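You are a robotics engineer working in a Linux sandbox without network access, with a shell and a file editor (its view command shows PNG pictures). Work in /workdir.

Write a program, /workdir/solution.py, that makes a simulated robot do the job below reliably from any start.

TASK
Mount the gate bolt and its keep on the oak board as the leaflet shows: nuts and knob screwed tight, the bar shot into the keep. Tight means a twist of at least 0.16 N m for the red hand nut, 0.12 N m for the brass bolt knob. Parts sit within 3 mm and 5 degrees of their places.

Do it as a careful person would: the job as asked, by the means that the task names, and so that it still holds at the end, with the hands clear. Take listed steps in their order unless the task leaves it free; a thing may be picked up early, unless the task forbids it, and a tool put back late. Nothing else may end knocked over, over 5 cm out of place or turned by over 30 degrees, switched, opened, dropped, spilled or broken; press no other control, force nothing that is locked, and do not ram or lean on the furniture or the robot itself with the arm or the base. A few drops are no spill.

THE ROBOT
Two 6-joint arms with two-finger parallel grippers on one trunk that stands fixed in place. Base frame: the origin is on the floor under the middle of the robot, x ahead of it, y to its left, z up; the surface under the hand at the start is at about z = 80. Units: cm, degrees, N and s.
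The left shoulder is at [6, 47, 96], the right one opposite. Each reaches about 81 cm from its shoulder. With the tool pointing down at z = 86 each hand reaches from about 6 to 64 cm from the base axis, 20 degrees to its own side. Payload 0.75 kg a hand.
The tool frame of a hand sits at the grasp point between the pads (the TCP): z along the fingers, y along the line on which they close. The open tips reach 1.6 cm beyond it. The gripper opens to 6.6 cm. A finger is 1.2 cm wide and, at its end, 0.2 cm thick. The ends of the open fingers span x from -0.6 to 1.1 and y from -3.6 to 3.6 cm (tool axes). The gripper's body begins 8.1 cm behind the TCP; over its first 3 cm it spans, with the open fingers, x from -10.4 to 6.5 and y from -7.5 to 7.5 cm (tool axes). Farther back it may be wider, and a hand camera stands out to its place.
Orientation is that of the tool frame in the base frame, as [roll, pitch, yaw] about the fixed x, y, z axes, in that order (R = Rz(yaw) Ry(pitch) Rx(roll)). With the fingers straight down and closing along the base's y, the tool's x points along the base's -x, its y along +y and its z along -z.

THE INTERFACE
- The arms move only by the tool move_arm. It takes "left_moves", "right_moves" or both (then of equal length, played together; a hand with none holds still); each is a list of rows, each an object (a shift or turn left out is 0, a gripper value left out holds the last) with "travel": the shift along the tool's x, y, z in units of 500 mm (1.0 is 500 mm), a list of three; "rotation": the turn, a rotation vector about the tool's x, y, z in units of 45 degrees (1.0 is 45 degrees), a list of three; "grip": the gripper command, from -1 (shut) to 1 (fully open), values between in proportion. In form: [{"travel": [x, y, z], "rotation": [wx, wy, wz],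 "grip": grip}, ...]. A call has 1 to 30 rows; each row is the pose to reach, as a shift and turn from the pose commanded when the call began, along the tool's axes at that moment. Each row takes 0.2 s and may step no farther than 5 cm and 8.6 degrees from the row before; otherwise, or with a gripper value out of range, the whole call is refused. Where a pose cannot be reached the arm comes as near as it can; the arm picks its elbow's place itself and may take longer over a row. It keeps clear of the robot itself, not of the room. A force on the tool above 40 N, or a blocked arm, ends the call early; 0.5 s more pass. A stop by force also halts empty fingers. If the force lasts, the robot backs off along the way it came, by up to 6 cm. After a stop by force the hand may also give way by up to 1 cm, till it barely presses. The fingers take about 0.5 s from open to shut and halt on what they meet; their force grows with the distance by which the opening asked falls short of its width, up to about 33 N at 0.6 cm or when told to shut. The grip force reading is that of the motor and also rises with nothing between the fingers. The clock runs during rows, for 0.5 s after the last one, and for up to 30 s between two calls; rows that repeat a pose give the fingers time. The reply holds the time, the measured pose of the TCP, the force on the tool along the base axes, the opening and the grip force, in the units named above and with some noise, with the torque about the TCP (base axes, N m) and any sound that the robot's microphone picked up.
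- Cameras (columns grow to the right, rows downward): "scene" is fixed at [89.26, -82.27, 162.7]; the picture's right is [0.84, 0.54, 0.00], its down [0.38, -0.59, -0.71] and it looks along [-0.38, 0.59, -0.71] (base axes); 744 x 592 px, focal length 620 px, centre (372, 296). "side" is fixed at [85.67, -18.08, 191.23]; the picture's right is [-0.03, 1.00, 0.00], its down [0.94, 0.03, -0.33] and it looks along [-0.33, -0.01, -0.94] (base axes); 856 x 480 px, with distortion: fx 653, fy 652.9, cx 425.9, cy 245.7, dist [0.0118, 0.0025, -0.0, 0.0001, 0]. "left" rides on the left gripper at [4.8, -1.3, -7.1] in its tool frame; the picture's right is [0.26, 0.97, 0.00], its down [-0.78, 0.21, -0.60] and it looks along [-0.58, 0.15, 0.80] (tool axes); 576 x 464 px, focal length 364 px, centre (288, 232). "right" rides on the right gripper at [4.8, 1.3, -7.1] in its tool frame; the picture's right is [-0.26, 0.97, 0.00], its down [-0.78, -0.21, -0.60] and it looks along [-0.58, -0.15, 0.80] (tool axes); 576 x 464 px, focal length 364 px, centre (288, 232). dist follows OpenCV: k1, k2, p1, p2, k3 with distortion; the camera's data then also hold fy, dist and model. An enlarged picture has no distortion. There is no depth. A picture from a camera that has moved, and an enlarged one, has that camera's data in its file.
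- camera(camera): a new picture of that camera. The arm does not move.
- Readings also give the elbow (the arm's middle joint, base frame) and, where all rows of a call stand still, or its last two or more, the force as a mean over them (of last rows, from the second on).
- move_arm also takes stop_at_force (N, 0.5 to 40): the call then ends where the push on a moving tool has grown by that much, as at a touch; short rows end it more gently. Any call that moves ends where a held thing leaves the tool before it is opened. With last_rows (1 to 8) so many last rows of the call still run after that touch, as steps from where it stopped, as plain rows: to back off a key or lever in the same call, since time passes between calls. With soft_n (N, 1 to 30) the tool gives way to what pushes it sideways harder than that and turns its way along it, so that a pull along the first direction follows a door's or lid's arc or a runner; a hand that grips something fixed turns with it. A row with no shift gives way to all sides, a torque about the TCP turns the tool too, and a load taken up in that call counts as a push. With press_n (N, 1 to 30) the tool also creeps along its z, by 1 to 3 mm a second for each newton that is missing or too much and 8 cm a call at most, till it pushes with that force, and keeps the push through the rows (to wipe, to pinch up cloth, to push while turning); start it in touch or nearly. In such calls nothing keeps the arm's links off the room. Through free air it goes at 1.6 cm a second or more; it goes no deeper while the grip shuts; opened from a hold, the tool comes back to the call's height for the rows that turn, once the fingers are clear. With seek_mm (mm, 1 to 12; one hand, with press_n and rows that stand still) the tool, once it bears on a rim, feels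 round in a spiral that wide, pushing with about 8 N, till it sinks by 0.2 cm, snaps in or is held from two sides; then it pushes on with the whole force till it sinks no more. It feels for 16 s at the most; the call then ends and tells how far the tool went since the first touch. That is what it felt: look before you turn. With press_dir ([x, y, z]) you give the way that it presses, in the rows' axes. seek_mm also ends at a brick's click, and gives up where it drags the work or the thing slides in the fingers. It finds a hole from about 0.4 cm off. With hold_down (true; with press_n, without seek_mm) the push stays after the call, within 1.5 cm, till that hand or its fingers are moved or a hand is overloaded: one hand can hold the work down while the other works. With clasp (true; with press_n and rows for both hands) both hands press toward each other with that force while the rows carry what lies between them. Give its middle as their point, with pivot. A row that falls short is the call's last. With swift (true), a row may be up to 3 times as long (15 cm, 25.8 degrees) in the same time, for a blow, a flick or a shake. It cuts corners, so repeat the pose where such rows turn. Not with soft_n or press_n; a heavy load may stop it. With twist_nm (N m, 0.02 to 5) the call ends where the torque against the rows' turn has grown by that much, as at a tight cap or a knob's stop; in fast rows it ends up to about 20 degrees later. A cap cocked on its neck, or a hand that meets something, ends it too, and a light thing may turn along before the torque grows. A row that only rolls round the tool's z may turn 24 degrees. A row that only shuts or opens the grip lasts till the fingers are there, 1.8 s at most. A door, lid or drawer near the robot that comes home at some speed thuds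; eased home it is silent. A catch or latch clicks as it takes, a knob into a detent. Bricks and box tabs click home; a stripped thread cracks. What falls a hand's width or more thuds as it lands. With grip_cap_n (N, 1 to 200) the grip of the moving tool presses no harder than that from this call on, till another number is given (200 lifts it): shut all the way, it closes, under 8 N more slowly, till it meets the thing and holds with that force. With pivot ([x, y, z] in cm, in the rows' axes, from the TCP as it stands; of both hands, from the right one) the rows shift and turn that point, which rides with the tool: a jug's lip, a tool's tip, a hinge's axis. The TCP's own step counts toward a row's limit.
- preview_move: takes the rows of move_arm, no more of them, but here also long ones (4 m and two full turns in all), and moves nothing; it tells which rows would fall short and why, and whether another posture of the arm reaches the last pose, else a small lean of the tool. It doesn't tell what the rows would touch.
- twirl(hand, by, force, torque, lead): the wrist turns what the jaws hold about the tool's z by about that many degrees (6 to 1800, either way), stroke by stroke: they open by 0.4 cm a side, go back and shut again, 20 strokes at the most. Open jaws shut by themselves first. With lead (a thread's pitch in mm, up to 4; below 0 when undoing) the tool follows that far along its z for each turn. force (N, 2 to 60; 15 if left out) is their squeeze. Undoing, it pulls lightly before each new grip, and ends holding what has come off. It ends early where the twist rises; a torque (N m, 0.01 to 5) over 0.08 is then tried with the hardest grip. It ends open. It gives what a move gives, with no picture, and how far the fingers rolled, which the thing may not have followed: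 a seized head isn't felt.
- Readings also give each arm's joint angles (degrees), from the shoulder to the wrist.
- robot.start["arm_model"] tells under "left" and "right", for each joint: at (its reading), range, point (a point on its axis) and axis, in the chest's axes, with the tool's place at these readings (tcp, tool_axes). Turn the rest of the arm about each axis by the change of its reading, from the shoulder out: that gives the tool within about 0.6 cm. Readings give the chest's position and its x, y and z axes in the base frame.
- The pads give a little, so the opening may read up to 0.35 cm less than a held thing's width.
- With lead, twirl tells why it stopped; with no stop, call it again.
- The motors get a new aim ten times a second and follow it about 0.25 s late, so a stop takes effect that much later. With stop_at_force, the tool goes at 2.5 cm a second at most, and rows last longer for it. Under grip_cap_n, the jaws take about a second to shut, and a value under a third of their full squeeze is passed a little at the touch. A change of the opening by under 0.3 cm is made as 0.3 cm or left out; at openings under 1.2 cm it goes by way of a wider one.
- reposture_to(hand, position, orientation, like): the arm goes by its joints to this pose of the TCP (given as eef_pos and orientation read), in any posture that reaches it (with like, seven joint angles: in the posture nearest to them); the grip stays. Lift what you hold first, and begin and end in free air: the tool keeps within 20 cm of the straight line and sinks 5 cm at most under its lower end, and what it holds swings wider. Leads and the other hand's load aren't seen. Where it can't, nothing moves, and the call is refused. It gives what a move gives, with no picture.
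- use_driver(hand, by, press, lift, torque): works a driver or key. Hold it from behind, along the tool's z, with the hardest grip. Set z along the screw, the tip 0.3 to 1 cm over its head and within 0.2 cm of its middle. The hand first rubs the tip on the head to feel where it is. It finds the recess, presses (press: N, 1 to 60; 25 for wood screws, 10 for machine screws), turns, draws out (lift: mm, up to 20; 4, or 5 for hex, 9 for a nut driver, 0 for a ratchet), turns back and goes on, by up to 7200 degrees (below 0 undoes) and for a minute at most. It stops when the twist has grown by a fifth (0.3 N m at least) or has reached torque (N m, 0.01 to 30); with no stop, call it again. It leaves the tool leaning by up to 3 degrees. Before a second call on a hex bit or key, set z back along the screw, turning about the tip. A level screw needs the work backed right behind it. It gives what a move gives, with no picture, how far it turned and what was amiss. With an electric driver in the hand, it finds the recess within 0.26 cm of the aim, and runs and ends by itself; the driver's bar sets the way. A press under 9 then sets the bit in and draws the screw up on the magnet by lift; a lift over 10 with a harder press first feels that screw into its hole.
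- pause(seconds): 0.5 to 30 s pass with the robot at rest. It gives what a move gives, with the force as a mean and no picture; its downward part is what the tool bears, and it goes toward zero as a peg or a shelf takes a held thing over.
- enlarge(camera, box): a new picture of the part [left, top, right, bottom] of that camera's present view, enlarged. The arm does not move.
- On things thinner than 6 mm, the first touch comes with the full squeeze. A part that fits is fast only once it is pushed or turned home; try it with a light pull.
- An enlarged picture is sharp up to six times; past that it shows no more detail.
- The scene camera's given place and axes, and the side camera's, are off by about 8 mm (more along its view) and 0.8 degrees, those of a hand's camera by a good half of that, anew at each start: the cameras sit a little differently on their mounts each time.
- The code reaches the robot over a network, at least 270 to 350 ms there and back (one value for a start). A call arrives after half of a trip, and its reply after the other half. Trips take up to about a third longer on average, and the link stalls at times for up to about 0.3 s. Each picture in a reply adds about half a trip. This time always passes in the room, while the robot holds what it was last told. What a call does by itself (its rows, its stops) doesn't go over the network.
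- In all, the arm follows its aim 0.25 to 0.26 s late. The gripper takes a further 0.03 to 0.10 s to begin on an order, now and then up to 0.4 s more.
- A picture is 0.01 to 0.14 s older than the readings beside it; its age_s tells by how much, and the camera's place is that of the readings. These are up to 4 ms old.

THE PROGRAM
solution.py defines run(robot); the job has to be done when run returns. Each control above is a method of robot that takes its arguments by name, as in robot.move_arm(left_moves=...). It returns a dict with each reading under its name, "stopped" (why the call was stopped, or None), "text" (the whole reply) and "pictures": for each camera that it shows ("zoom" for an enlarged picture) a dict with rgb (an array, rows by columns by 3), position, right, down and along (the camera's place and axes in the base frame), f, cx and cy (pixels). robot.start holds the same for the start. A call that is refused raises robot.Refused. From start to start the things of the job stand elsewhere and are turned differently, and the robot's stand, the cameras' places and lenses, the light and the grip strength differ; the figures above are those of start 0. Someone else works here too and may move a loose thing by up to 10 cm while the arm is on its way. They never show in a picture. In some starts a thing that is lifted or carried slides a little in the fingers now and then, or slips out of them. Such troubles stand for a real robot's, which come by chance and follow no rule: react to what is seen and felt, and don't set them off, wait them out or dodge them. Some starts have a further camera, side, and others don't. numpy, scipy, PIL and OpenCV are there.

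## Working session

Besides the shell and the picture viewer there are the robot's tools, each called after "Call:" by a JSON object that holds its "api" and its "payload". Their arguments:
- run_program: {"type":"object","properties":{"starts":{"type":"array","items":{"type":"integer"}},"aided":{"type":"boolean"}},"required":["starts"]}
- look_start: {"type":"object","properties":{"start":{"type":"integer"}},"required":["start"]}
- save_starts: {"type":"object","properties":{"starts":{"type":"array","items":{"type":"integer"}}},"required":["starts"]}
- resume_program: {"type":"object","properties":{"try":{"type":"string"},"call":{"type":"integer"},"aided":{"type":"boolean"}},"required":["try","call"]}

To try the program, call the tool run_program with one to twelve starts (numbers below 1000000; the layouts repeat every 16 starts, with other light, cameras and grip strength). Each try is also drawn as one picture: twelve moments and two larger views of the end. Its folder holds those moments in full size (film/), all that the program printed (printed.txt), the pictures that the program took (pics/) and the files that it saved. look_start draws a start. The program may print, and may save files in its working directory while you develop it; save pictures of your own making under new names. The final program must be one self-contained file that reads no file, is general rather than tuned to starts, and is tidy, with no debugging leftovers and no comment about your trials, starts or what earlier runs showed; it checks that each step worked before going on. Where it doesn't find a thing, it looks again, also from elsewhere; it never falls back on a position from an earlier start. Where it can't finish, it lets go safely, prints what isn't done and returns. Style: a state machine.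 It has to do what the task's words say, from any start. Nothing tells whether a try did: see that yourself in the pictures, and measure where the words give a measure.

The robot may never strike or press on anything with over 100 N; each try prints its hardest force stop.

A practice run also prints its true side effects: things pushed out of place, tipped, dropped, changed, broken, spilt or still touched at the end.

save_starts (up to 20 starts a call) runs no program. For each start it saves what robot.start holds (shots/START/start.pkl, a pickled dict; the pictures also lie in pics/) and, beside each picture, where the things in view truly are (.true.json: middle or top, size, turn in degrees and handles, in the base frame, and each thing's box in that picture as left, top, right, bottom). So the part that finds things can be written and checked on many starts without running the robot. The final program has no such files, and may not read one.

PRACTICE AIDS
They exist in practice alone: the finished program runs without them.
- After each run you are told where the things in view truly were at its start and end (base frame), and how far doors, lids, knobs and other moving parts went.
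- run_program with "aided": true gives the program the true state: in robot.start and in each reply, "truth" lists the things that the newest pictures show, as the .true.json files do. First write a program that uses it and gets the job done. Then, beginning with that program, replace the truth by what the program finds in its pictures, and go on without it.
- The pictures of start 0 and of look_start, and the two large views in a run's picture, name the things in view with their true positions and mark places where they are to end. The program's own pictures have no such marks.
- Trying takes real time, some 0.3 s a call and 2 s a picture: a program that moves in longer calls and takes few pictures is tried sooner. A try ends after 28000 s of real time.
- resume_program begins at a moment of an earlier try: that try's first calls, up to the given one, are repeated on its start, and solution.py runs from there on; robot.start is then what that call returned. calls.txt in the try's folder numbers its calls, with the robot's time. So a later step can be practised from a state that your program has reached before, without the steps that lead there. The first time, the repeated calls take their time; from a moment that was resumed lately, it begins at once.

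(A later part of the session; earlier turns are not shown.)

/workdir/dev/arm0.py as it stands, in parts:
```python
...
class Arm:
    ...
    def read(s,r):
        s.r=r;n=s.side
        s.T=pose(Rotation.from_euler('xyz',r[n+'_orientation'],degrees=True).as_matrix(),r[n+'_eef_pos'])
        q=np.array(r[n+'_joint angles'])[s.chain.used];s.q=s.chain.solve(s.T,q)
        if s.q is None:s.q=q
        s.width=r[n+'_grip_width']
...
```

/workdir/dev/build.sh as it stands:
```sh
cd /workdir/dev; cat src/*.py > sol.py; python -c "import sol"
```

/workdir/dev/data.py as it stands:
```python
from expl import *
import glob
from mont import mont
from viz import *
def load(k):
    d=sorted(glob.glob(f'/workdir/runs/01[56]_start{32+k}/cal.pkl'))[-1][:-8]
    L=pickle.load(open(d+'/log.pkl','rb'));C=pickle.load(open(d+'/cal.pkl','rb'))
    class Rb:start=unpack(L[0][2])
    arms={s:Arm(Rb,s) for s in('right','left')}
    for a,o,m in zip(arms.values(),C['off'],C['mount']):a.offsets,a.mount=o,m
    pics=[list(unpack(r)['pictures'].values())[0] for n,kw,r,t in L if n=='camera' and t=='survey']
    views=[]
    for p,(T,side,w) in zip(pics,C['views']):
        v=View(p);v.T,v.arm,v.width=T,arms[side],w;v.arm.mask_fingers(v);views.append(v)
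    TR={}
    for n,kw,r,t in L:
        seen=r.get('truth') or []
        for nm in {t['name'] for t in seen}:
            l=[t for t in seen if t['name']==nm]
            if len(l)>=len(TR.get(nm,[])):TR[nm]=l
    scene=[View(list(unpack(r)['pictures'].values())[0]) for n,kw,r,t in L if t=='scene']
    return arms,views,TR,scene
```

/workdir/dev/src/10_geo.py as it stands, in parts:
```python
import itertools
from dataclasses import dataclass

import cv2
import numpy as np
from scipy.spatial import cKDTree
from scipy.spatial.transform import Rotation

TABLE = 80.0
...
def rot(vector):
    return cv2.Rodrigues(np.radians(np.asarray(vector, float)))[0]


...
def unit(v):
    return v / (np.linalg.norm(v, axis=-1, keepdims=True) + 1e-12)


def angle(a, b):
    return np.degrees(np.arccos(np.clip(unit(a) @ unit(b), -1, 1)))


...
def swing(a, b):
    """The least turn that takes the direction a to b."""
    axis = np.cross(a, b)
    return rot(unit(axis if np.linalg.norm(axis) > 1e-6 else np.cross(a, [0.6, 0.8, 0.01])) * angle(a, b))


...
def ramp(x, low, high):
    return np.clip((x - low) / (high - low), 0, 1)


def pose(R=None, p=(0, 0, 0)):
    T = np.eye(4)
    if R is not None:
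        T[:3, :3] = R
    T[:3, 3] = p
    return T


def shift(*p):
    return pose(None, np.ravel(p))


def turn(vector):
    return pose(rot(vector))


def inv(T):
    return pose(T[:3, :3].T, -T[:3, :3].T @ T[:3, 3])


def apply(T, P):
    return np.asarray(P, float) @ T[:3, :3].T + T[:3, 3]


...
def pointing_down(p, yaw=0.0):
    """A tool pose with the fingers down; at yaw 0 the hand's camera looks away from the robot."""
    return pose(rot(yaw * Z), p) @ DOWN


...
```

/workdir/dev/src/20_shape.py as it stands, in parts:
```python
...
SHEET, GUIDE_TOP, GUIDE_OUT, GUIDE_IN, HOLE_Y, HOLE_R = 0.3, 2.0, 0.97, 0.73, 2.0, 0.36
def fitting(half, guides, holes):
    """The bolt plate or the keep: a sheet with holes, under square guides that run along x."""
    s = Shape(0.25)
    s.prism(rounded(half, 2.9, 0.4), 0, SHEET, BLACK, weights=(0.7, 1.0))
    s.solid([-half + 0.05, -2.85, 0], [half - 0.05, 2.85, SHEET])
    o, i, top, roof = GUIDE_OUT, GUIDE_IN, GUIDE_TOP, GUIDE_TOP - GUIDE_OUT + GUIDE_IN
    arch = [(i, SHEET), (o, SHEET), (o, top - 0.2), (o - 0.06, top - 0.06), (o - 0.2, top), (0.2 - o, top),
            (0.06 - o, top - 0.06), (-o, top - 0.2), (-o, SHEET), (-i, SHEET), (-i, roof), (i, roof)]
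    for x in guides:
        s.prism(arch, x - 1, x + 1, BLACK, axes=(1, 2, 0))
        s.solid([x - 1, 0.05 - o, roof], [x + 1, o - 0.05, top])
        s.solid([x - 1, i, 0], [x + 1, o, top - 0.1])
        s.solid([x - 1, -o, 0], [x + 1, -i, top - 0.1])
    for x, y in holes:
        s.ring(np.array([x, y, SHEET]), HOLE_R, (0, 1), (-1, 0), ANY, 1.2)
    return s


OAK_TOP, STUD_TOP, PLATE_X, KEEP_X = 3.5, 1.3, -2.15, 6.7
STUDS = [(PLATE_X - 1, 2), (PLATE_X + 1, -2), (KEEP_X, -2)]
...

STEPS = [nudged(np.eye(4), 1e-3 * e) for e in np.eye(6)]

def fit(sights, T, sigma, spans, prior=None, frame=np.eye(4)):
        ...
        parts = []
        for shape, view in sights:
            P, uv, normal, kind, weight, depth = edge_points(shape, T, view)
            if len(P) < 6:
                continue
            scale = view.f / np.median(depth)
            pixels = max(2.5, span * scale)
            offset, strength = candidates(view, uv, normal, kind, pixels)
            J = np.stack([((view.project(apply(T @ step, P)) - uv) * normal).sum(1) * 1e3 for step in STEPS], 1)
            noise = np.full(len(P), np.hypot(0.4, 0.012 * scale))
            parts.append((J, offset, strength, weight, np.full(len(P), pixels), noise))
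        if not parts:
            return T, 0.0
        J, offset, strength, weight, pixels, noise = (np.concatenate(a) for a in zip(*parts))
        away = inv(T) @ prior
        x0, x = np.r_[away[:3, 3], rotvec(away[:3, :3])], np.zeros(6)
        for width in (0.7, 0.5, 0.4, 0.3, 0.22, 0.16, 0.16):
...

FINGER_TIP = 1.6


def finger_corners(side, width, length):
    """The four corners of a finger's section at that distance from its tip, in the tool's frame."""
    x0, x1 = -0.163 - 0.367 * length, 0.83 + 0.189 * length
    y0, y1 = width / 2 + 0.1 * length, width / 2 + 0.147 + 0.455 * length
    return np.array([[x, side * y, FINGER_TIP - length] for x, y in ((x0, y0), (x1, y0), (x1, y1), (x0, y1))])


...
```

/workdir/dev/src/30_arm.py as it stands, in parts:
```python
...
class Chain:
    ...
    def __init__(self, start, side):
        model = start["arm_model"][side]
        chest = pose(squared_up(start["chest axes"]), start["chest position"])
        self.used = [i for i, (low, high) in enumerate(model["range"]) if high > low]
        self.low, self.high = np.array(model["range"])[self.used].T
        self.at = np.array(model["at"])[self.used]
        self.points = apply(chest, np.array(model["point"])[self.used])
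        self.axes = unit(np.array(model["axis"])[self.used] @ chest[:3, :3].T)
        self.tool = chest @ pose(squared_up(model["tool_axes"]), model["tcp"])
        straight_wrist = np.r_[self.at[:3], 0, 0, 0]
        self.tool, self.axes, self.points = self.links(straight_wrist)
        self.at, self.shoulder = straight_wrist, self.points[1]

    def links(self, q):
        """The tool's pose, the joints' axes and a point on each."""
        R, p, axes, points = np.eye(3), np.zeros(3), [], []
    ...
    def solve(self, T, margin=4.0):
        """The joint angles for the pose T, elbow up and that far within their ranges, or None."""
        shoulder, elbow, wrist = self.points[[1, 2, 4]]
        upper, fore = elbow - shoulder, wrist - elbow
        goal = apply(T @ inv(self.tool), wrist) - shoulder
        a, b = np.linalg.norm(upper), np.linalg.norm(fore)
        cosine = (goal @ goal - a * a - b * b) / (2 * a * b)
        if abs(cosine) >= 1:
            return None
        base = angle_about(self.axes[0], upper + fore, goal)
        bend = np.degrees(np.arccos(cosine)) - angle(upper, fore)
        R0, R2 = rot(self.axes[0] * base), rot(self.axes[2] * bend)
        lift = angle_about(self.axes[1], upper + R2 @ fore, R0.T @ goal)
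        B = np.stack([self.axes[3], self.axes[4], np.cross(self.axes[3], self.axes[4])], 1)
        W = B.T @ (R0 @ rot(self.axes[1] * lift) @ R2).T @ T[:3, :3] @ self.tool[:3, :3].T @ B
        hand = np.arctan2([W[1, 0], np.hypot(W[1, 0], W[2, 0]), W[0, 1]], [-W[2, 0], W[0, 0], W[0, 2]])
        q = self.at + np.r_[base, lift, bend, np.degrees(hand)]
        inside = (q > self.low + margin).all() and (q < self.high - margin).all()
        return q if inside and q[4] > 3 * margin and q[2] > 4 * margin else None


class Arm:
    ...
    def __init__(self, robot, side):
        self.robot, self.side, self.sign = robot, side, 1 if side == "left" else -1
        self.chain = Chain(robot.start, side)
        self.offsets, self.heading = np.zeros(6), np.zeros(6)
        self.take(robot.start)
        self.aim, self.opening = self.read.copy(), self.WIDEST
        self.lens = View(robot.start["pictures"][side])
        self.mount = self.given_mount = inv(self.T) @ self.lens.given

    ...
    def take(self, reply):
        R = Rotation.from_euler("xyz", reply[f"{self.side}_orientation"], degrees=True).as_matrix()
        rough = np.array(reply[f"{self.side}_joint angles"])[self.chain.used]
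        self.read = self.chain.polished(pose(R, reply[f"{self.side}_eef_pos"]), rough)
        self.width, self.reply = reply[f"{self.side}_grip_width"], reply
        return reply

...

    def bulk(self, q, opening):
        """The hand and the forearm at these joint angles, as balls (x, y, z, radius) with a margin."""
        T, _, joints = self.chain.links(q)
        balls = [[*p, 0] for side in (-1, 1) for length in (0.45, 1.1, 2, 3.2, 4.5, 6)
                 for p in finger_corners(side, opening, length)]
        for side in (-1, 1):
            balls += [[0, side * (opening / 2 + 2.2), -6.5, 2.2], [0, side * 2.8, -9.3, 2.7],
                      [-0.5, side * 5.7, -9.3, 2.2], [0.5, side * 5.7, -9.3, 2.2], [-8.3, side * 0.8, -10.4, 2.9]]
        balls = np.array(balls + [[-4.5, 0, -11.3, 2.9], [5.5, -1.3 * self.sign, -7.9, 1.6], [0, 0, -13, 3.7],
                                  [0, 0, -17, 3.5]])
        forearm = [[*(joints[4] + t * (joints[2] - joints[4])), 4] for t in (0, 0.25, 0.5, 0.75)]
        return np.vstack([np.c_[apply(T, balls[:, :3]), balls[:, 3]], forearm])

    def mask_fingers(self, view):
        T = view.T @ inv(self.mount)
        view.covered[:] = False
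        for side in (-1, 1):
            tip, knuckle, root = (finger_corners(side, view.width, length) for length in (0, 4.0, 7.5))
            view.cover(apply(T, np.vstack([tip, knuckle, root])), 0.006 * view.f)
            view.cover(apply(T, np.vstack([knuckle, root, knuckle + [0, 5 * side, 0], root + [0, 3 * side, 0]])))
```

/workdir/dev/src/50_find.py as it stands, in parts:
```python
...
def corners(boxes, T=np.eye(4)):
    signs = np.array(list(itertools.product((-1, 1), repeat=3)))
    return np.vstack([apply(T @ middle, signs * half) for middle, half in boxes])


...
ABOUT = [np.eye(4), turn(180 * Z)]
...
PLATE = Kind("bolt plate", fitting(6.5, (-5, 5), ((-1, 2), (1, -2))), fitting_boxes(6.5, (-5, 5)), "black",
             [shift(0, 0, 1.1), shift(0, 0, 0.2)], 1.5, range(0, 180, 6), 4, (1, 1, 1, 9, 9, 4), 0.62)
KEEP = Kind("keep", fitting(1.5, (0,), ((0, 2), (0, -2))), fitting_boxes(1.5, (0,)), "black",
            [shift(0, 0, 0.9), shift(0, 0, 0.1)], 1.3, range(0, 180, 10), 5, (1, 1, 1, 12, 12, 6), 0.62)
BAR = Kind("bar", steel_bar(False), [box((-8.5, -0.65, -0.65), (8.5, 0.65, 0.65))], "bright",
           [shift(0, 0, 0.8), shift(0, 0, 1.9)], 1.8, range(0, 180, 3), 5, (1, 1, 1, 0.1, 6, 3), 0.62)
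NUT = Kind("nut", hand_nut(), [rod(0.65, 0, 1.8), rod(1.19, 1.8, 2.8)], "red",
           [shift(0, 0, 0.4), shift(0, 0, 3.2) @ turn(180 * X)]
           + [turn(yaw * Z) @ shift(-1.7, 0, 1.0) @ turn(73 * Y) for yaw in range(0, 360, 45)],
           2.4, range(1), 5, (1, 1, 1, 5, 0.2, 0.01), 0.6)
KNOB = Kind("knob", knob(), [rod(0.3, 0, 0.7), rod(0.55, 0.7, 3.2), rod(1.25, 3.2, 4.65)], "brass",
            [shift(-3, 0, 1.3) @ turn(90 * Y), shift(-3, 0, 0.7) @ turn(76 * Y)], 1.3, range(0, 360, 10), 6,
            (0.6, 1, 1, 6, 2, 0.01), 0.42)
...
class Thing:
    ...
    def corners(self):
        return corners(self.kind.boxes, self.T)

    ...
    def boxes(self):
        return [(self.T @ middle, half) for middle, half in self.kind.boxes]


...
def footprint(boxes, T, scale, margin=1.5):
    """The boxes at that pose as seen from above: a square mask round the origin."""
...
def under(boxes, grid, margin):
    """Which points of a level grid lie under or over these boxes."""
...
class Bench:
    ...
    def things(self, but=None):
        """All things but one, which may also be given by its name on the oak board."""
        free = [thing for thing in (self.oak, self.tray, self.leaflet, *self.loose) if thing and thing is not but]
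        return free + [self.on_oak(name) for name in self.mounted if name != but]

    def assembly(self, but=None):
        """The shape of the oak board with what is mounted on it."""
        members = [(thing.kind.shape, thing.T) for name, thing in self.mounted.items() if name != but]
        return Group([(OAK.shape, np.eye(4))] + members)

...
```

View /tmp/a.png

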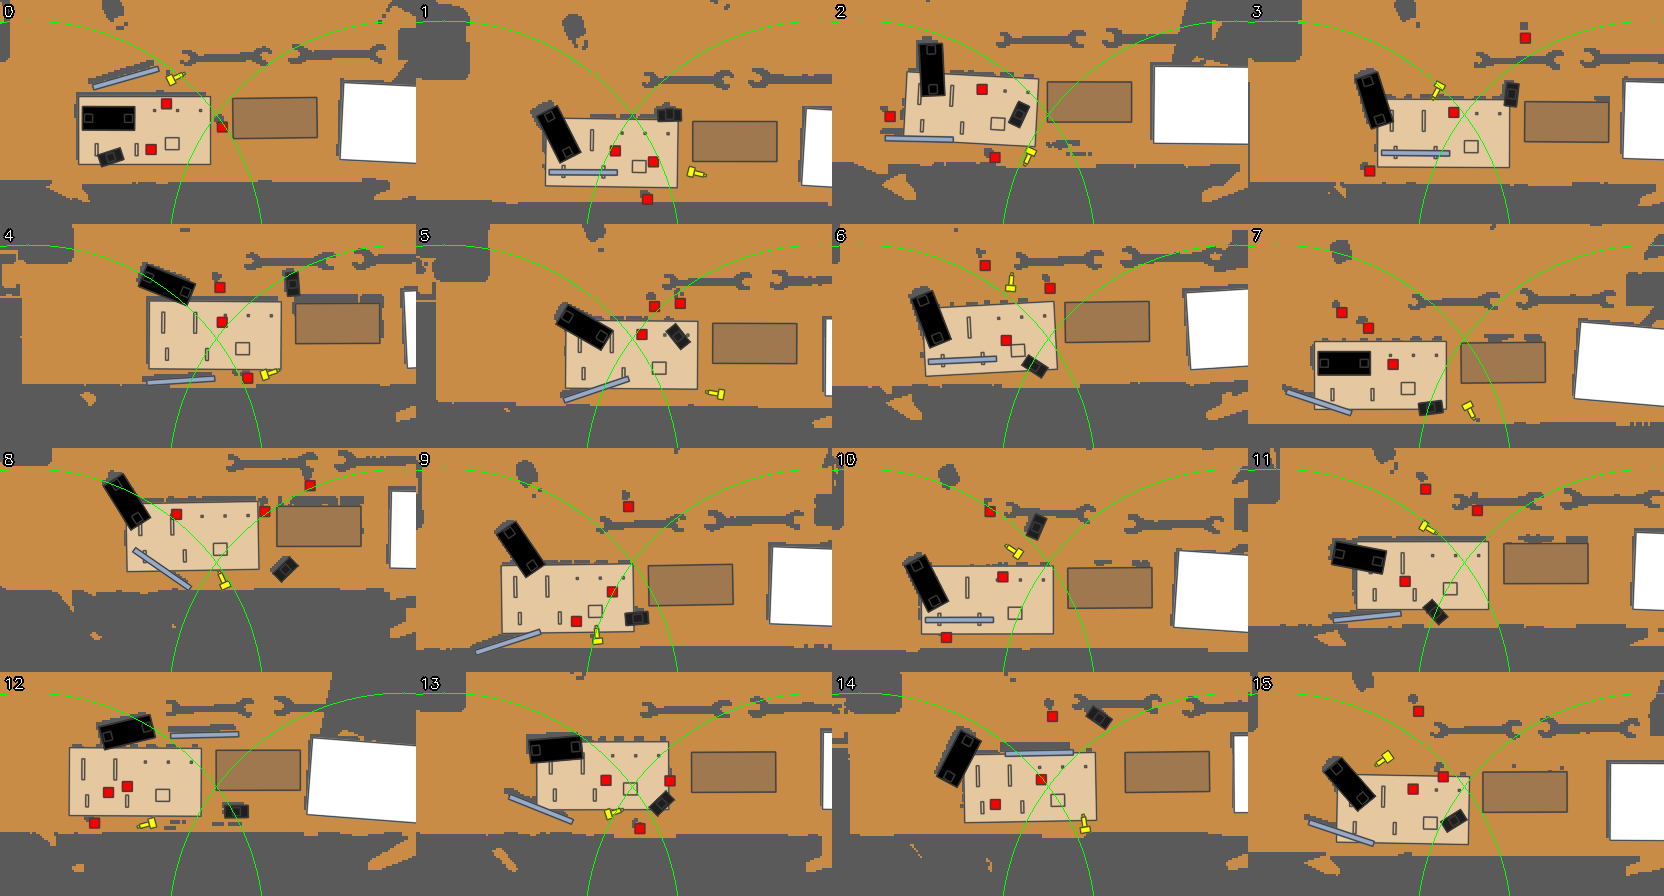

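```bash
cd /workdir; python - <<'E'
import re
p='dev/src/20_shape.py';s=open(p).read()
s=s.replace("STEPS = [nudged","NUDGES = [nudged").replace("for step in STEPS], 1)","for step in NUDGES], 1)")
s=s.replace("FINGER_TIP = 1.6\n","FINGER_TIP = 1.6\nPAD = np.array([0.33, 0, FINGER_TIP])  # midway between the fingertips, in the tool's frame\n")
s+='''

@functools.cache
def hand_balls(opening, sign, lengths=(0.45, 1.1, 2, 3.2, 4.5, 6)):
    """The hand's bulk as balls (x, y, z, radius) in the tool's frame."""
    balls = [[*p, 0] for side in (-1, 1) for length in lengths for p in finger_corners(side, opening, length)]
    for side in (-1, 1):
        balls += [[0, side * (opening / 2 + 2.2), -6.5, 2.2], [0, side * 2.8, -9.3, 2.7],
                  [-0.5, side * 5.7, -9.3, 2.2], [0.5, side * 5.7, -9.3, 2.2], [-8.3, side * 0.8, -10.4, 2.9]]
    return np.array(balls + [[-4.5, 0, -11.3, 2.9], [5.5, -1.3 * sign, -7.9, 1.6], [0, 0, -13, 3.7], [0, 0, -17, 3.5]])


def placed(T, balls):
    return np.c_[apply(T, balls[:, :3]), balls[:, 3]]


def apart(a, b):
    """How far each of the balls a is from the nearest of the balls b."""
    return (np.linalg.norm(a[:, None, :3] - b[:, :3], axis=2) - b[:, 3]).min(1) - a[:, 3]
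'''
open(p,'w').write(s)
p='dev/src/10_geo.py';s=open(p).read()
s=s.replace("import itertools\nfrom dataclasses import dataclass\n","import functools\nimport itertools\nfrom dataclasses import dataclass, replace\nfrom enum import Enum, auto\n").replace("from scipy.spatial import cKDTree\n","")
open(p,'w').write(s)
p='dev/src/30_arm.py';s=open(p).read()
a=s.index("    def bulk(self");b=s.index("    def mask_fingers")
s=s[:a]+'''    def bulk(self, q, opening):
        """The hand and the forearm at these joint angles, as balls."""
        T, _, joints = self.chain.links(q)
        forearm = [[*(joints[4] + t * (joints[2] - joints[4])), 4] for t in (0, 0.25, 0.5, 0.75)]
        return np.vstack([placed(T, hand_balls(round(opening, 1), self.sign)), forearm])

'''+s[b:]
s=s.replace("""        self.aim, self.opening = self.read.copy(), self.WIDEST
""","""        self.aim, self.opening = self.read.copy(), self.WIDEST
        self.held = self.grip = None  # a Thing with its pose in the tool's frame, and the Grip on it
""")
s=s.replace("""        self.at, self.shoulder = straight_wrist, self.points[1]
""","""        self.at, self.shoulder = straight_wrist, self.points[1]
        self.wrist = apply(inv(self.tool), self.points[4])
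        self.length = np.linalg.norm(np.diff(self.points[[1, 2, 4]], axis=0), axis=1).sum()
""")
s=s.replace("goal = apply(T @ inv(self.tool), wrist) - shoulder","goal = apply(T, self.wrist) - shoulder")
open(p,'w').write(s)
E
cat > dev/src/60_plan.py <<'E'


# ---------------------------------------------------------------- grips, and the leaflet's steps

@dataclass(eq=False)
class Grip:
    T: np.ndarray  # the tool's pose in the part's frame
    width: float
    opening: float
    final: bool  # the part can be mounted in this grip
    cost: float


def grips(tips, approach, closing, width, opening, final=False, cost=0.0, leans=(0, 10, 20, 28, 36), lean_cost=1.0):
    """Grips with the fingertips at a point, leaning either way about the line on which they close."""
    R = np.stack([np.cross(closing, approach), closing, approach], 1)
    return [Grip(pose(R, tips) @ shift(0, 0, -0.3 * np.sin(np.radians(abs(lean)))) @ turn(lean * Y) @ shift(-PAD),
                 width, opening, final, cost + lean_cost * (lean / 20) ** 2)
            for lean in sorted({sign * lean for lean in leans for sign in (-1, 1)})]


GRIPS = {
    PLATE: grips((0, 0, -0.1), -Z, Y, 5.8, 6.6, True, lean_cost=2.0),
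    KEEP: grips((0, 0, 1.1), -Z, Y, 1.94, 3.8, True) + grips((0, 0, -0.05), -Z, X, 3.0, 4.6, cost=2.0),
    NUT: grips((0, 0, 2.1), -Z, Y, 2.38, 3.8, True, leans=(0,))
    + grips((0, 0, 1.9), -Z, Y, 2.38, 4.0, leans=(10, 20, 28, 36))
    + grips((0.4, 0, 0.7), X, Y, 1.3, 3.0) + grips((0, 0, 1.0), Z, Y, 1.3, 3.0),
    KNOB: grips((0, 0, 3.45), -Z, Y, 2.5, 3.9, True, leans=(0,)) + grips((0.4, 0, 1.7), X, Y, 1.1, 3.0),
    BAR: grips((-1.2, 0, -0.3), -Z, Y, 1.3, 3.2, True)
    + [grip for x in (-2.2, 2.2) for approach, closing in ((Y, Z), (-Y, Z), (Z, Y))
       for grip in grips(x * X + 0.35 * approach, approach, closing, 1.3, 3.2)],
}
ROUND = NUT, KNOB


def spins(kind):
    """The turns that leave a part looking the same."""
    return [turn(a * Z) for a in range(0, 360, 20)] if kind in ROUND else ABOUT


def levelled(kind, T):
    """A round part's pose, put quite upright if it nearly is, or else with its y level."""
    axis = T[:3, 2]
    if kind not in ROUND:
        return T
    if abs(axis[2]) > 0.97:
        about = shift(0, 0, 2.3)
        return pose(swing(axis, Z * np.sign(axis[2])) @ T[:3, :3], apply(T, about[:3, 3])) @ inv(about)
    y = unit(np.cross(Z, axis))
    return pose(np.stack([np.cross(y, axis), y, axis], 1), T[:3, 3])


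def alike(kind, T, known):
    """Of the poses in which a part looks as it does at T, the one nearest to a known pose."""
    if kind in ROUND:
        return pose(swing(known[:3, 2], T[:3, 2]) @ known[:3, :3], T[:3, 3])
    return max((T @ spin for spin in ABOUT), key=lambda A: A[:3, 0] @ known[:3, 0])


@dataclass(eq=False)
class Step:
    name: str
    kind: Kind
    place: np.ndarray  # on the oak board
    entry: float = 0.0  # how high over its place the part first meets the studs, or the hole
    thread: float = 0.0  # how much of that is screwed
    torque: float = 0.0

    @property
    def way(self):
        """The poses on the oak board through which the hand takes the part without letting go."""
        if self.kind is BAR:
            return [shift(x, 0, BAR_Z) for x in (BAR_START, BAR_BALANCED)]
        return [self.place @ shift(0, 0, self.thread)]


BAR_X, BAR_Z, BAR_START, BAR_BALANCED, REAR_GUIDE, PITCH = -0.15, 0.95, -17.4, -8.9, PLATE_X - 6, 0.1
STEPS = [Step("bolt plate", PLATE, shift(PLATE_X, 0, 0), STUD_TOP), Step("keep", KEEP, shift(KEEP_X, 0, 0), STUD_TOP),
         *(Step(f"nut {i + 1}", NUT, shift(*xy, SHEET), 1.0, 0.7, 0.28) for i, xy in enumerate(STUDS)),
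         Step("bar", BAR, shift(BAR_X, 0, BAR_Z)), Step("knob", KNOB, shift(BAR_X, 0, BAR_Z - 0.05), 0.7, 0.4, 0.22)]


# ---------------------------------------------------------------- planning

HOVER = 6.0


class Room:
    """The table, boxes on it and, as balls, the other arm."""

    def __init__(self, boxes, balls=None):
        self.inverse = np.array([inv(middle)[:3] for middle, _ in boxes])
        self.half, self.balls = np.array([half for _, half in boxes]), balls

    def gaps(self, balls):
        d = np.abs(self.inverse @ np.c_[balls[:, :3], np.ones(len(balls))].T) - self.half[..., None]
        d = np.linalg.norm(np.maximum(d, 0), axis=1) + np.minimum(d.max(1), 0)
        gaps = np.minimum(d.min(0), balls[:, 2] - TABLE) - balls[:, 3]
        return gaps if self.balls is None else np.minimum(gaps, apart(balls, self.balls))


def leeway(gaps, balls, tips):
    """The least share of the gap that a hand should keep; less of a gap will do near the fingertips."""
    return (gaps / np.minimum(0.2 + 0.14 * np.linalg.norm(balls[:, :3] - tips, axis=1), 2.5)).min()


def crowding(share):
    return 8 * max(0.0, 1 - share) ** 2 if share > 0.1 else np.inf


def stretch(arm, T):
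    """What it costs in reach to have the tool at a pose, or at each of many."""
    wrist = T[..., :3, :3] @ arm.chain.wrist + T[..., :3, 3]
    spare = arm.chain.length - np.linalg.norm(wrist - arm.chain.shoulder, axis=-1)
    return np.where(spare > 1.0, (np.maximum(8 - spare, 0) / 3) ** 2, np.inf)


def strain(arm, T, opening, room, back=HOVER):
    """What it costs to work with the tool at a pose, coming from behind it and going off upwards."""
    cost = stretch(arm, T)
    joints = [arm.chain.solve(A, margin) if np.isfinite(cost) else None
              for A, margin in ((T, 7), (T @ shift(0, 0, -back), 3), (shift(0, 0, back / 2) @ T, 3))]
    if any(q is None for q in joints) or np.ptp(joints, axis=0).max() > 45:
        return np.inf
    balls = [arm.bulk(q, opening) for q in joints[:2]]
    share = min(leeway(room.gaps(b), b, apply(T, PAD)) for b in balls)
    return cost + crowding(share) + (joints[0][5] / 170) ** 4 + 3 * (1 - ramp(joints[0][4], 20, 45))


def cheapest(bounds, exact, limit=150):
    """The least of exact(i), a cost with what goes with it; bounds[i] is known not to exceed that cost."""
    best = np.inf, None
    for i in np.argsort(bounds)[:limit]:
        if bounds[i] >= best[0] - 0.05:
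            break
        best = min(best, exact(i), key=lambda found: found[0])
    return best


def from_over(T):
    """Whether a tool pose suits a thing that lies on the table."""
    return T[2, 2] < -0.7 and abs(T[2, 1]) < 0.21 + 0.3 * ramp(-T[2, 2], 0.999, 1)


@dataclass(eq=False)
class Pick:
    arm: Arm
    thing: Thing
    spin: np.ndarray
    grip: Grip
    cost: float = 0.0
    spot: np.ndarray = None  # where the part is to be set down again, if it can't go on in this grip

    @property
    def T(self):
        return self.spin @ self.grip.T


class Planner:
    """Chooses how the part for one step gets into a hand that can mount it."""

    RELAY, HANDOVER = 4.0, 8.0

    def __init__(self, bench, arms, step):
        self.bench, self.arms, self.step, self.kind = bench, arms, step, step.kind
        self.room = Room(bench.boxes(step.name))
        self.onward = functools.cache(self.onward)

    def mounting(self, arm, G, opening):
        """The cost of mounting a part that is held with the tool at G in its frame, and the part's spin."""
        costs = [np.mean([strain(arm, self.bench.oak.T @ T @ spin @ G, opening, self.room, 4.0) for T in self.step.way])
                 for spin in spins(self.kind)[:1 if self.kind is BAR else None]]
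        return 1.5 * min(costs), spins(self.kind)[np.argmin(costs)]

    def arc(self, arm, grip):
        """The longest run of spins, in degrees from first to last, through which a hand can screw the part."""
        found = []
        for spin in range(0, 360, 5):
            T = self.bench.oak.T @ self.step.place @ turn(spin * Z) @ grip.T
            q, clear = arm.chain.solve(T, 7), False
            if q is not None:
                balls = arm.bulk(q, grip.opening)
                clear = leeway(self.room.gaps(balls), balls, apply(T, PAD)) > 0.4
                found.append((q[5], spin, clear))
        runs = [list(run) for clear, run in itertools.groupby(sorted(found), lambda f: f[2]) if clear]
        run = max(runs, key=len, default=[(0, 0)])
        return run[0][1], run[0][1] - 5 * (len(run) - 1)

    def meeting(self, giver, G, opening):
        """The cost of handing a part over, with the part's pose for that and the taker's spin and grip."""
        taker, = (arm for arm in self.arms if arm is not giver)
        fine = tuple(np.r_[0:3:0.3, 3:6:0.6])
        giving, takes = placed(G, hand_balls(opening, giver.sign, fine)), []
        for spin, grip in itertools.product(spins(self.kind), GRIPS[self.kind]):
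            if grip.final:
                balls = placed(spin @ grip.T, hand_balls(grip.opening, taker.sign, fine))
                cost = crowding(0.6 * leeway(apart(balls, giving), balls, apply(spin @ grip.T, PAD)))
                if np.isfinite(cost):
                    takes.append(Pick(taker, None, spin, grip, cost + grip.cost + self.onward(taker, grip)))
        if not takes:
            return np.inf, None
        x = max(self.bench.front + 8, 34)
        hands = np.array([shift(x, y, TABLE + 11) @ turn(bearing * Z) @ turn(-giver.sign * lean * X)
                          @ pointing_down((0, 0, 0), roll) for y in (-4, 4) for bearing in (-25, 0, 25)
                          for lean in (25, 35, 45, 55, 65, 75) for roll in range(0, 360, 15)])
        parts = hands @ inv(G)
        taking = parts[:, None] @ np.array([take.T for take in takes])
        extra = 3 * (1 + hands[:, None, 2, 2]) ** 2 + 3 * (1 + taking[..., 2, 2]) ** 2 + [t.cost for t in takes]

        def exact(index):
            i, j = np.unravel_index(index, extra.shape)
            cost = strain(giver, hands[i], opening, self.room)
            cost += strain(taker, taking[i, j], takes[j].grip.opening, self.room) if np.isfinite(cost) else 0
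            return cost + extra[i, j], (parts[i], takes[j])

        return cheapest((extra + stretch(giver, hands)[:, None] + stretch(taker, taking)).ravel(), exact)

    def onward(self, arm, grip):
        """The cost of all that follows once that arm has the part in that grip."""
        if grip.final:
            return self.mounting(arm, grip.T, grip.opening)[0]
        return self.HANDOVER + self.meeting(arm, grip.T, grip.opening)[0]

    def picks(self, thing):
        """All ways of taking a part as it lies, wherever that may be."""
        return [Pick(arm, thing, spin, grip, grip.cost) for spin in spins(self.kind) for grip in GRIPS[self.kind]
                if from_over(thing.T @ spin @ grip.T) for arm in self.arms]

    def best_of(self, picks, T, room):
        """The cheapest of these picks on a part at the pose T."""
        def exact(i):
            return picks[i].cost + strain(picks[i].arm, T @ picks[i].T, picks[i].grip.opening, room), picks[i]

        return cheapest([pick.cost + stretch(pick.arm, T @ pick.T) for pick in picks], exact, 40)

    def spots(self, thing):
        """Poses in which a part can be set down much as it lies, each with a cost for uneven ground."""
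        T, bench = thing.T, self.bench
        up = max((sign * axis for axis in T[:3, :3].T for sign in (-1, 1)), key=lambda axis: axis[2])
        R = T[:3, :3] if self.kind in ROUND else swing(up, Z) @ T[:3, :3]
        P = corners(self.kind.boxes, pose(R))
        rest = pose(R, -np.r_[(P.min(0) + P.max(0))[:2] / 2, P[:, 2].min()])
        ground, poses, costs = bench.ground(thing), [], []
        for yaw in range(0, 360, 20):
            outline = footprint(self.kind.boxes, turn(yaw * Z) @ rest, 2) > 0.1
            outline = cv2.dilate(outline.astype("u1"), np.ones((3, 3)))
            high, low = cv2.dilate(ground, outline)[::2, ::2], cv2.erode(ground, outline)[::2, ::2]
            free = high - low < (1.8 if self.kind in (PLATE, BAR) else 0.1)
            free &= high < 2
            places = np.tile(turn(yaw * Z) @ rest, (free.sum(), 1, 1))
            places[:, :3, 3] += bench.grid[::2, ::2][free] + high[free, None] * Z
            poses.append(places)
            costs.append(3 * (high - low)[free])
        return np.concatenate(poses), np.concatenate(costs), Thing(self.kind, rest)

    def relay(self, thing, firsts, room):
        """The cheapest of these picks together with a spot from which the part can go on."""
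        poses, costs, resting = self.spots(thing)
        costs = costs + 0.02 * np.linalg.norm(poses[:, :3, 3] - thing.T[:3, 3], axis=1)
        seconds = self.with_onward(self.picks(resting))
        bounds = costs + sum(np.min([p.cost + stretch(p.arm, poses @ p.T) for p in picks] or np.inf, 0)
                             for picks in (firsts, seconds))

        def exact(i):
            cost, first = self.best_of(firsts, poses[i], room)
            cost += costs[i] + self.best_of(seconds, poses[i], room)[0] if first else 0
            return cost, first and replace(first, spot=poses[i])

        return cheapest(bounds, exact)

    def with_onward(self, picks):
        picks = [replace(pick, cost=pick.cost + self.onward(pick.arm, pick.grip)) for pick in picks]
        return [pick for pick in picks if np.isfinite(pick.cost)]

    def fetch(self, things):
        """The best pick among these parts, or None."""
        best, options = (np.inf, None), []
        for thing in things:
            room = Room(self.bench.boxes(thing))
            picks = [replace(p, cost=p.cost + strain(p.arm, thing.T @ p.T, p.grip.opening, room))
                     for p in self.picks(thing)]
            picks = sorted((pick for pick in picks if np.isfinite(pick.cost)), key=lambda pick: pick.cost)
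            best = min([best] + [(pick.cost, pick) for pick in self.with_onward(picks)], key=lambda f: f[0])
            options += [(thing, picks[:24], room)] if picks else []
        for thing, picks, room in options:
            if picks[0].cost + self.RELAY < best[0]:
                cost, pick = self.relay(thing, picks, room)
                best = min(best, (cost + self.RELAY, pick), key=lambda f: f[0])
        return best[1] and replace(best[1], cost=best[0])
E
python - <<'E'
p='/workdir/dev/src/50_find.py';s=open(p).read()
s=s.replace('''    def assembly(self, but=None):''','''    def boxes(self, but=None):
        return [part for thing in self.things(but) for part in thing.boxes]

    def ground(self, but=None):
        """For each point of the grid, how high over the table a part would rest; where none may, far higher."""
        height = np.where(self.table | under([] if but is None else but.boxes, self.grid, 1.5), 0, 9).astype("f4")
        if self.tray:
            height[under(self.tray.boxes[:1], self.grid, 1.0)] = 0
            height[under(self.tray.boxes[:1], self.grid, 0.0)] = 0.9
            height[under(self.tray.boxes[1:], self.grid, 0.1)] = 1.75
        for thing in self.things(but):
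            if thing is not self.tray:
                height[under(thing.boxes, self.grid, 1.2)] = 9
        height[self.grid[..., 0] < self.front + 2] = 9
        return height

    def clutter(self):
        """Boxes round what else stands on the table, of which nothing is known but that it isn't wood."""
        strange = ~self.table & ~under(self.boxes(), self.grid, 2.5) & (self.grid[..., 0] > self.front + 2)
        outlines, _ = cv2.findContours(strange.astype("u1"), cv2.RETR_EXTERNAL, cv2.CHAIN_APPROX_SIMPLE)
        rectangles = [cv2.minAreaRect(outline) for outline in outlines if cv2.contourArea(outline) > 12]
        return [(pose(rot(yaw * Z), self.grid[0, 0] + [x / 2, y / 2, 0]), np.array([a / 4, b / 4, 3.5]))
                for (x, y), (a, b), yaw in rectangles]

    def assembly(self, but=None):''')
open(p,'w').write(s)
E
bash dev/build.sh; cat > /tmp/p.py <<'E'
import sys;sys.path.insert(0,'/workdir/dev')
from lay import *
import time
arms,v,T,s=load(0);arms=list(arms.values())
def desc(p):
    T=p.thing.T@p.T
    return f"{p.arm.side[0]}{angle(T[:3,2],-Z):.0f}{'' if p.grip.final else '*'}({p.cost:.0f})"
for k in map(int,sys.argv[1:]):
    B=bench(k);o=[];t0=time.time();ex=[]
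    for t in B.loose:t.T=levelled(t.kind,t.T)
    for st in STEPS:
        s=st.name[:4]+':';P=Planner(B,arms,st)
        for leg in range(4):
            p=P.fetch([t for t in B.loose if t.kind is st.kind])
            if p is None:s+='NONE';break
            s+=desc(p)
            if p.spot is None:break
            p.thing.T=p.spot;s+=f'>[{p.spot[0,3]:.0f},{p.spot[1,3]:.0f},{p.spot[2,3]-80:.1f}]'
        if p:
            B.loose.remove(p.thing)
            if st.torque:
                a=p.arm if p.grip.final else [x for x in arms if x is not p.arm][0];r=P.arc(a,GRIPS[st.kind][0]);s+=f' arc{r[0]-r[1]}'
        B.mounted[st.name]=Thing(st.kind,st.place);o.append(s)
    print(k,f'{time.time()-t0:.0f}s',' | '.join(o),flush=True)
E
(python /tmp/p.py 0 1 2 3 4 5 6 7 > /tmp/o1 2>&1 & python /tmp/p.py 8 9 10 11 12 13 14 15 > /tmp/o2 2>&1; wait); cat /tmp/o1 /tmp/o2
```

```text
0 6s bolt:l2(11)>[30,0,0.9]r0(3) | keep:l10(5)>[28,-3,0.0]r0(0) | nut :r0(2) arc335 | nut :l0(4)>[28,-1,0.0]r0(0) arc330 | nut :l0(5)>[28,-1,0.0]r0(0) arc250 | bar:l20(3) | knob:l4*(14) arc330
1 6s bolt:l10(18)>[39,3,1.8]r10(7) | keep:r5(1) | nut :r0(0) arc335 | nut :r0(0) arc330 | nut :r0(4) arc250 | bar:r21(3) | knob:r13*(20)>[29,2,2.0]l3*(9) arc330
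2 20s bolt:l29(24) | keep:r21(5) | nut :l10*(11)>[36,-1,0.0]r0(6) arc330 | nut :l10*(6)>[36,-1,0.0]r0(1) arc330 | nut :l10*(6)>[36,-1,0.0]r0(1) arc250 | bar:l20*(18) | knob:l4*(10) arc330
3 6s bolt:l13(16)>[35,-5,1.8]r0(3) | keep:r13*(10)>[38,-8,0.9]r10(0) | nut :l20*(5)>[33,-6,0.9]r0(0) arc330 | nut :l10*(6)>[30,-5,0.9]r0(0) arc330 | nut :r28*(7)>[50,-20,0.0]r0(0) arc65 | bar:r27(6) | knob:l1*(14) arc330
4 14s bolt:NONE | keep:r10(1) | nut :r0(0) arc330 | nut :r20*(5)>[42,-10,0.9]r0(0) arc330 | nut :r28*(9)>[42,-11,0.9]r0(0) arc235 | bar:l1*(11) | knob:r5*(19)>[35,0,1.8]l5*(10) arc335
5 4s bolt:NONE | keep:r0(0) | nut :r0(2) arc330 | nut :r0(4) arc330 | nut :r20*(5)>[43,-11,0.9]r0(0) arc245 | bar:r14(4) | knob:r1*(15)>[29,1,2.2]l1*(9) arc330
6 6s bolt:NONE | keep:r1(4) | nut :l10*(8)>[33,-5,0.0]r0(2) arc330 | nut :l20*(7)>[35,-5,0.0]r0(0) arc330 | nut :r36*(9)>[37,-6,0.0]r0(0) arc330 | bar:l35(5) | knob:l27*(16)>[45,16,2.1]l1*(9) arc330
7 24s bolt:l20(11) | keep:r20(2) | nut :l10*(5)>[25,-6,0.0]r0(0) arc330 | nut :l10*(5)>[25,-6,0.0]r0(0) arc330 | nut :l10*(5)>[25,-6,0.0]r0(0) arc270 | bar:l7*(16) | knob:l2*(9) arc330
8 7s bolt:l19(19)>[45,-3,1.8]r10(7) | keep:r0(0) | nut :r20*(6)>[41,-23,0.0]r0(0) arc335 | nut :r20*(6)>[42,-13,0.0]r0(0) arc335 | nut :l28*(8)>[41,-6,0.9]r0(1) arc240 | bar:l12(11)>[43,-1,2.4]r20(3) | knob:l2*(13) arc330
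9 20s bolt:l24(18) | keep:r16*(8)>[25,-4,0.0]r0(0) | nut :l0(4)>[26,1,0.9]r0(0) arc330 | nut :l0(4)>[26,1,0.9]r0(0) arc330 | nut :l28*(10)>[27,-6,0.0]r0(0) arc330 | bar:l17*(13) | knob:l37*(19)>[25,13,2.2]l1*(9) arc330
10 6s bolt:NONE | keep:r32(4) | nut :l0(4)>[26,1,0.9]r0(0) arc335 | nut :l10*(5)>[25,1,0.9]r0(0) arc330 | nut :l10*(6)>[26,1,0.9]r0(0) arc255 | bar:l20(2) | knob:l4*(9) arc330
11 21s bolt:l2(13)>[37,-1,1.8]r0(5) | keep:r15(1) | nut :l10*(5)>[32,-2,0.9]r0(0) arc330 | nut :r28*(8)>[51,-22,0.0]r0(0) arc330 | nut :l28*(8)>[35,-4,0.9]r0(0) arc330 | bar:l36*(17) | knob:l0*(13) arc330
12 6s bolt:l10(22)>[37,7,1.8]r20(9) | keep:r10(1) | nut :l10*(12)>[34,0,0.0]r0(7) arc330 | nut :l10*(6)>[34,-0,0.0]r0(1) arc330 | nut :l10*(8)>[34,-0,0.0]r0(3) arc30 | bar:l36(5) | knob:l5*(11) arc335
13 2s bolt:NONE | keep:r1(0) | nut :r0(0) arc330 | nut :r0(0) arc330 | nut :l20*(5)>[33,-5,0.0]r0(0) arc330 | bar:l28(9)>[33,-12,0.7]r10(1) | knob:NONE
14 7s bolt:l9(14)>[36,2,1.8]r10(5) | keep:r29(4) | nut :r20*(6)>[39,-7,0.9]r0(0) arc330 | nut :l10*(6)>[35,1,0.9]r0(2) arc330 | nut :r36*(11)>[41,-10,0.9]r0(0) arc225 | bar:l28(9)>[43,-3,1.5]r20(2) | knob:r19*(16)>[33,6,2.1]l1*(9) arc335
15 6s bolt:l14(24)>[32,15,1.8]r28(15) | keep:r11(0) | nut :l0(5)>[29,1,0.9]r0(0) arc335 | nut :l10*(5)>[28,-4,0.0]r0(0) arc330 | nut :l28*(8)>[31,-4,0.0]r0(0) arc330 | bar:l27(3) | knob:l15*(10) arc335
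```

```bash
cd /workdir; cat > /tmp/q.py <<'E'
import sys;sys.path.insert(0,'/workdir/dev')
from lay import *
arms,v,T,s=load(0);arms=list(arms.values())
for k,si in ((4,0),(5,0),(6,0),(10,0),(13,0),(15,0),(13,6)):
    B=bench(k);st=STEPS[si];t=[t for t in B.loose if t.kind is st.kind][0];t.T=levelled(t.kind,t.T)
    if si:B.loose=[t]
    P=Planner(B,arms,st);room=Room(B.boxes(t));print(k,t.T[:3,3],t.T[:3,2],t.T[:3,0],B.front)
    o=[]
    for p in P.picks(t):
        T=t.T@p.T;q=p.arm.chain.solve(T)
        if q is not None:
            b=p.arm.bulk(q,p.grip.opening);g=room.gaps(b);o.append(f"{p.arm.side[0]}{angle(T[:3,2],-Z):.0f} g{g.min():.2f}@{g.argmin()} {strain(p.arm,T,p.grip.opening,room):.0f}")
    print(o[:12]);ps,cs,r=P.spots(t);print(len(ps),[(p.arm.side[0],round(p.cost)) for p in P.with_onward(P.picks(r))][:20])
E
python /tmp/q.py
```

```text
4 [54.81 12.37 80.31] [0.12 0.   0.99] [ 0.37  0.93 -0.04] 29.5
[]
17064 [('r', 16), ('r', 11), ('r', 8), ('r', 5), ('r', 3), ('r', 5), ('r', 8), ('r', 12), ('r', 16), ('r', 11), ('r', 8), ('r', 5), ('r', 3), ('r', 5), ('r', 8), ('r', 12)]
5 [44.25 11.98 81.43] [ 0.26 -0.01  0.97] [ 0.5   0.86 -0.12] 24.0
[]
23168 [('r', 16), ('r', 11), ('r', 8), ('r', 5), ('r', 3), ('r', 5), ('r', 8), ('r', 12), ('r', 16), ('r', 11), ('r', 8), ('r', 5), ('r', 3), ('r', 5), ('r', 8), ('r', 12)]
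6 [46.31 29.3  81.38] [-0.01  0.26  0.97] [ 0.93  0.36 -0.09] 29.5
[]
14624 [('r', 16), ('r', 11), ('r', 8), ('r', 5), ('r', 3), ('r', 5), ('r', 9), ('r', 12), ('r', 16), ('r', 11), ('r', 8), ('r', 5), ('r', 3), ('r', 5), ('r', 9), ('r', 12)]
10 [36.25 30.42 81.22] [-0.    0.25  0.97] [ 0.89  0.45 -0.11] 19.5
[]
23228 [('r', 17), ('l', 18), ('r', 12), ('l', 18), ('r', 8), ('r', 5), ('r', 3), ('r', 5), ('r', 8), ('r', 12), ('l', 18), ('r', 17), ('l', 18), ('r', 12), ('l', 18), ('r', 8), ('r', 5), ('r', 3), ('r', 5), ('r', 8)]
13 [50.72 19.17 81.35] [ 0.26 -0.    0.97] [-0.09  1.    0.02] 29.0
[]
18316 [('r', 16), ('r', 11), ('r', 8), ('r', 5), ('r', 3), ('r', 5), ('r', 8), ('r', 12), ('r', 16), ('r', 11), ('r', 8), ('r', 5), ('r', 3), ('r', 5), ('r', 8), ('r', 12)]
15 [42.02 28.72 81.42] [ 0.24 -0.01  0.97] [ 0.74  0.65 -0.18] 23.5
['l27 g0.13@2 5', 'l20 g0.19@2 4', 'l14 g0.25@2 3', 'l10 g0.31@2 3', 'l14 g0.27@0 3', 'l22 g0.26@0 3', 'l32 g0.25@0 3', 'l39 g0.25@0 3', 'l39 g0.22@25 4', 'l32 g0.23@25 4', 'l22 g0.24@25 4', 'l14 g0.25@25 3']
16952 [('r', 16), ('l', 23), ('r', 12), ('r', 8), ('r', 5), ('r', 3), ('r', 5), ('r', 9), ('r', 13), ('r', 16), ('l', 23), ('r', 12), ('r', 8), ('r', 5), ('r', 3), ('r', 5), ('r', 9), ('r', 13)]
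13 [35.72  2.25 80.4 ] [-0.29  0.96 -0.02] [ 0.   -0.01 -1.  ] 29.0
['r35 g-0.25@6 inf', 'r27 g-0.26@1 inf', 'r19 g-0.32@1 inf', 'l19 g-0.31@1 inf', 'r9 g-0.38@1 inf', 'l9 g-0.38@1 inf', 'r1 g-0.44@1 inf', 'l1 g-0.44@1 inf', 'l11 g-0.35@0 inf', 'l21 g-0.27@0 inf', 'l29 g-0.25@7 inf', 'l37 g-0.40@7 inf']
30698 [('l', 13), ('l', 13), ('l', 11), ('l', 10), ('l', 9), ('l', 11), ('l', 16)]
```

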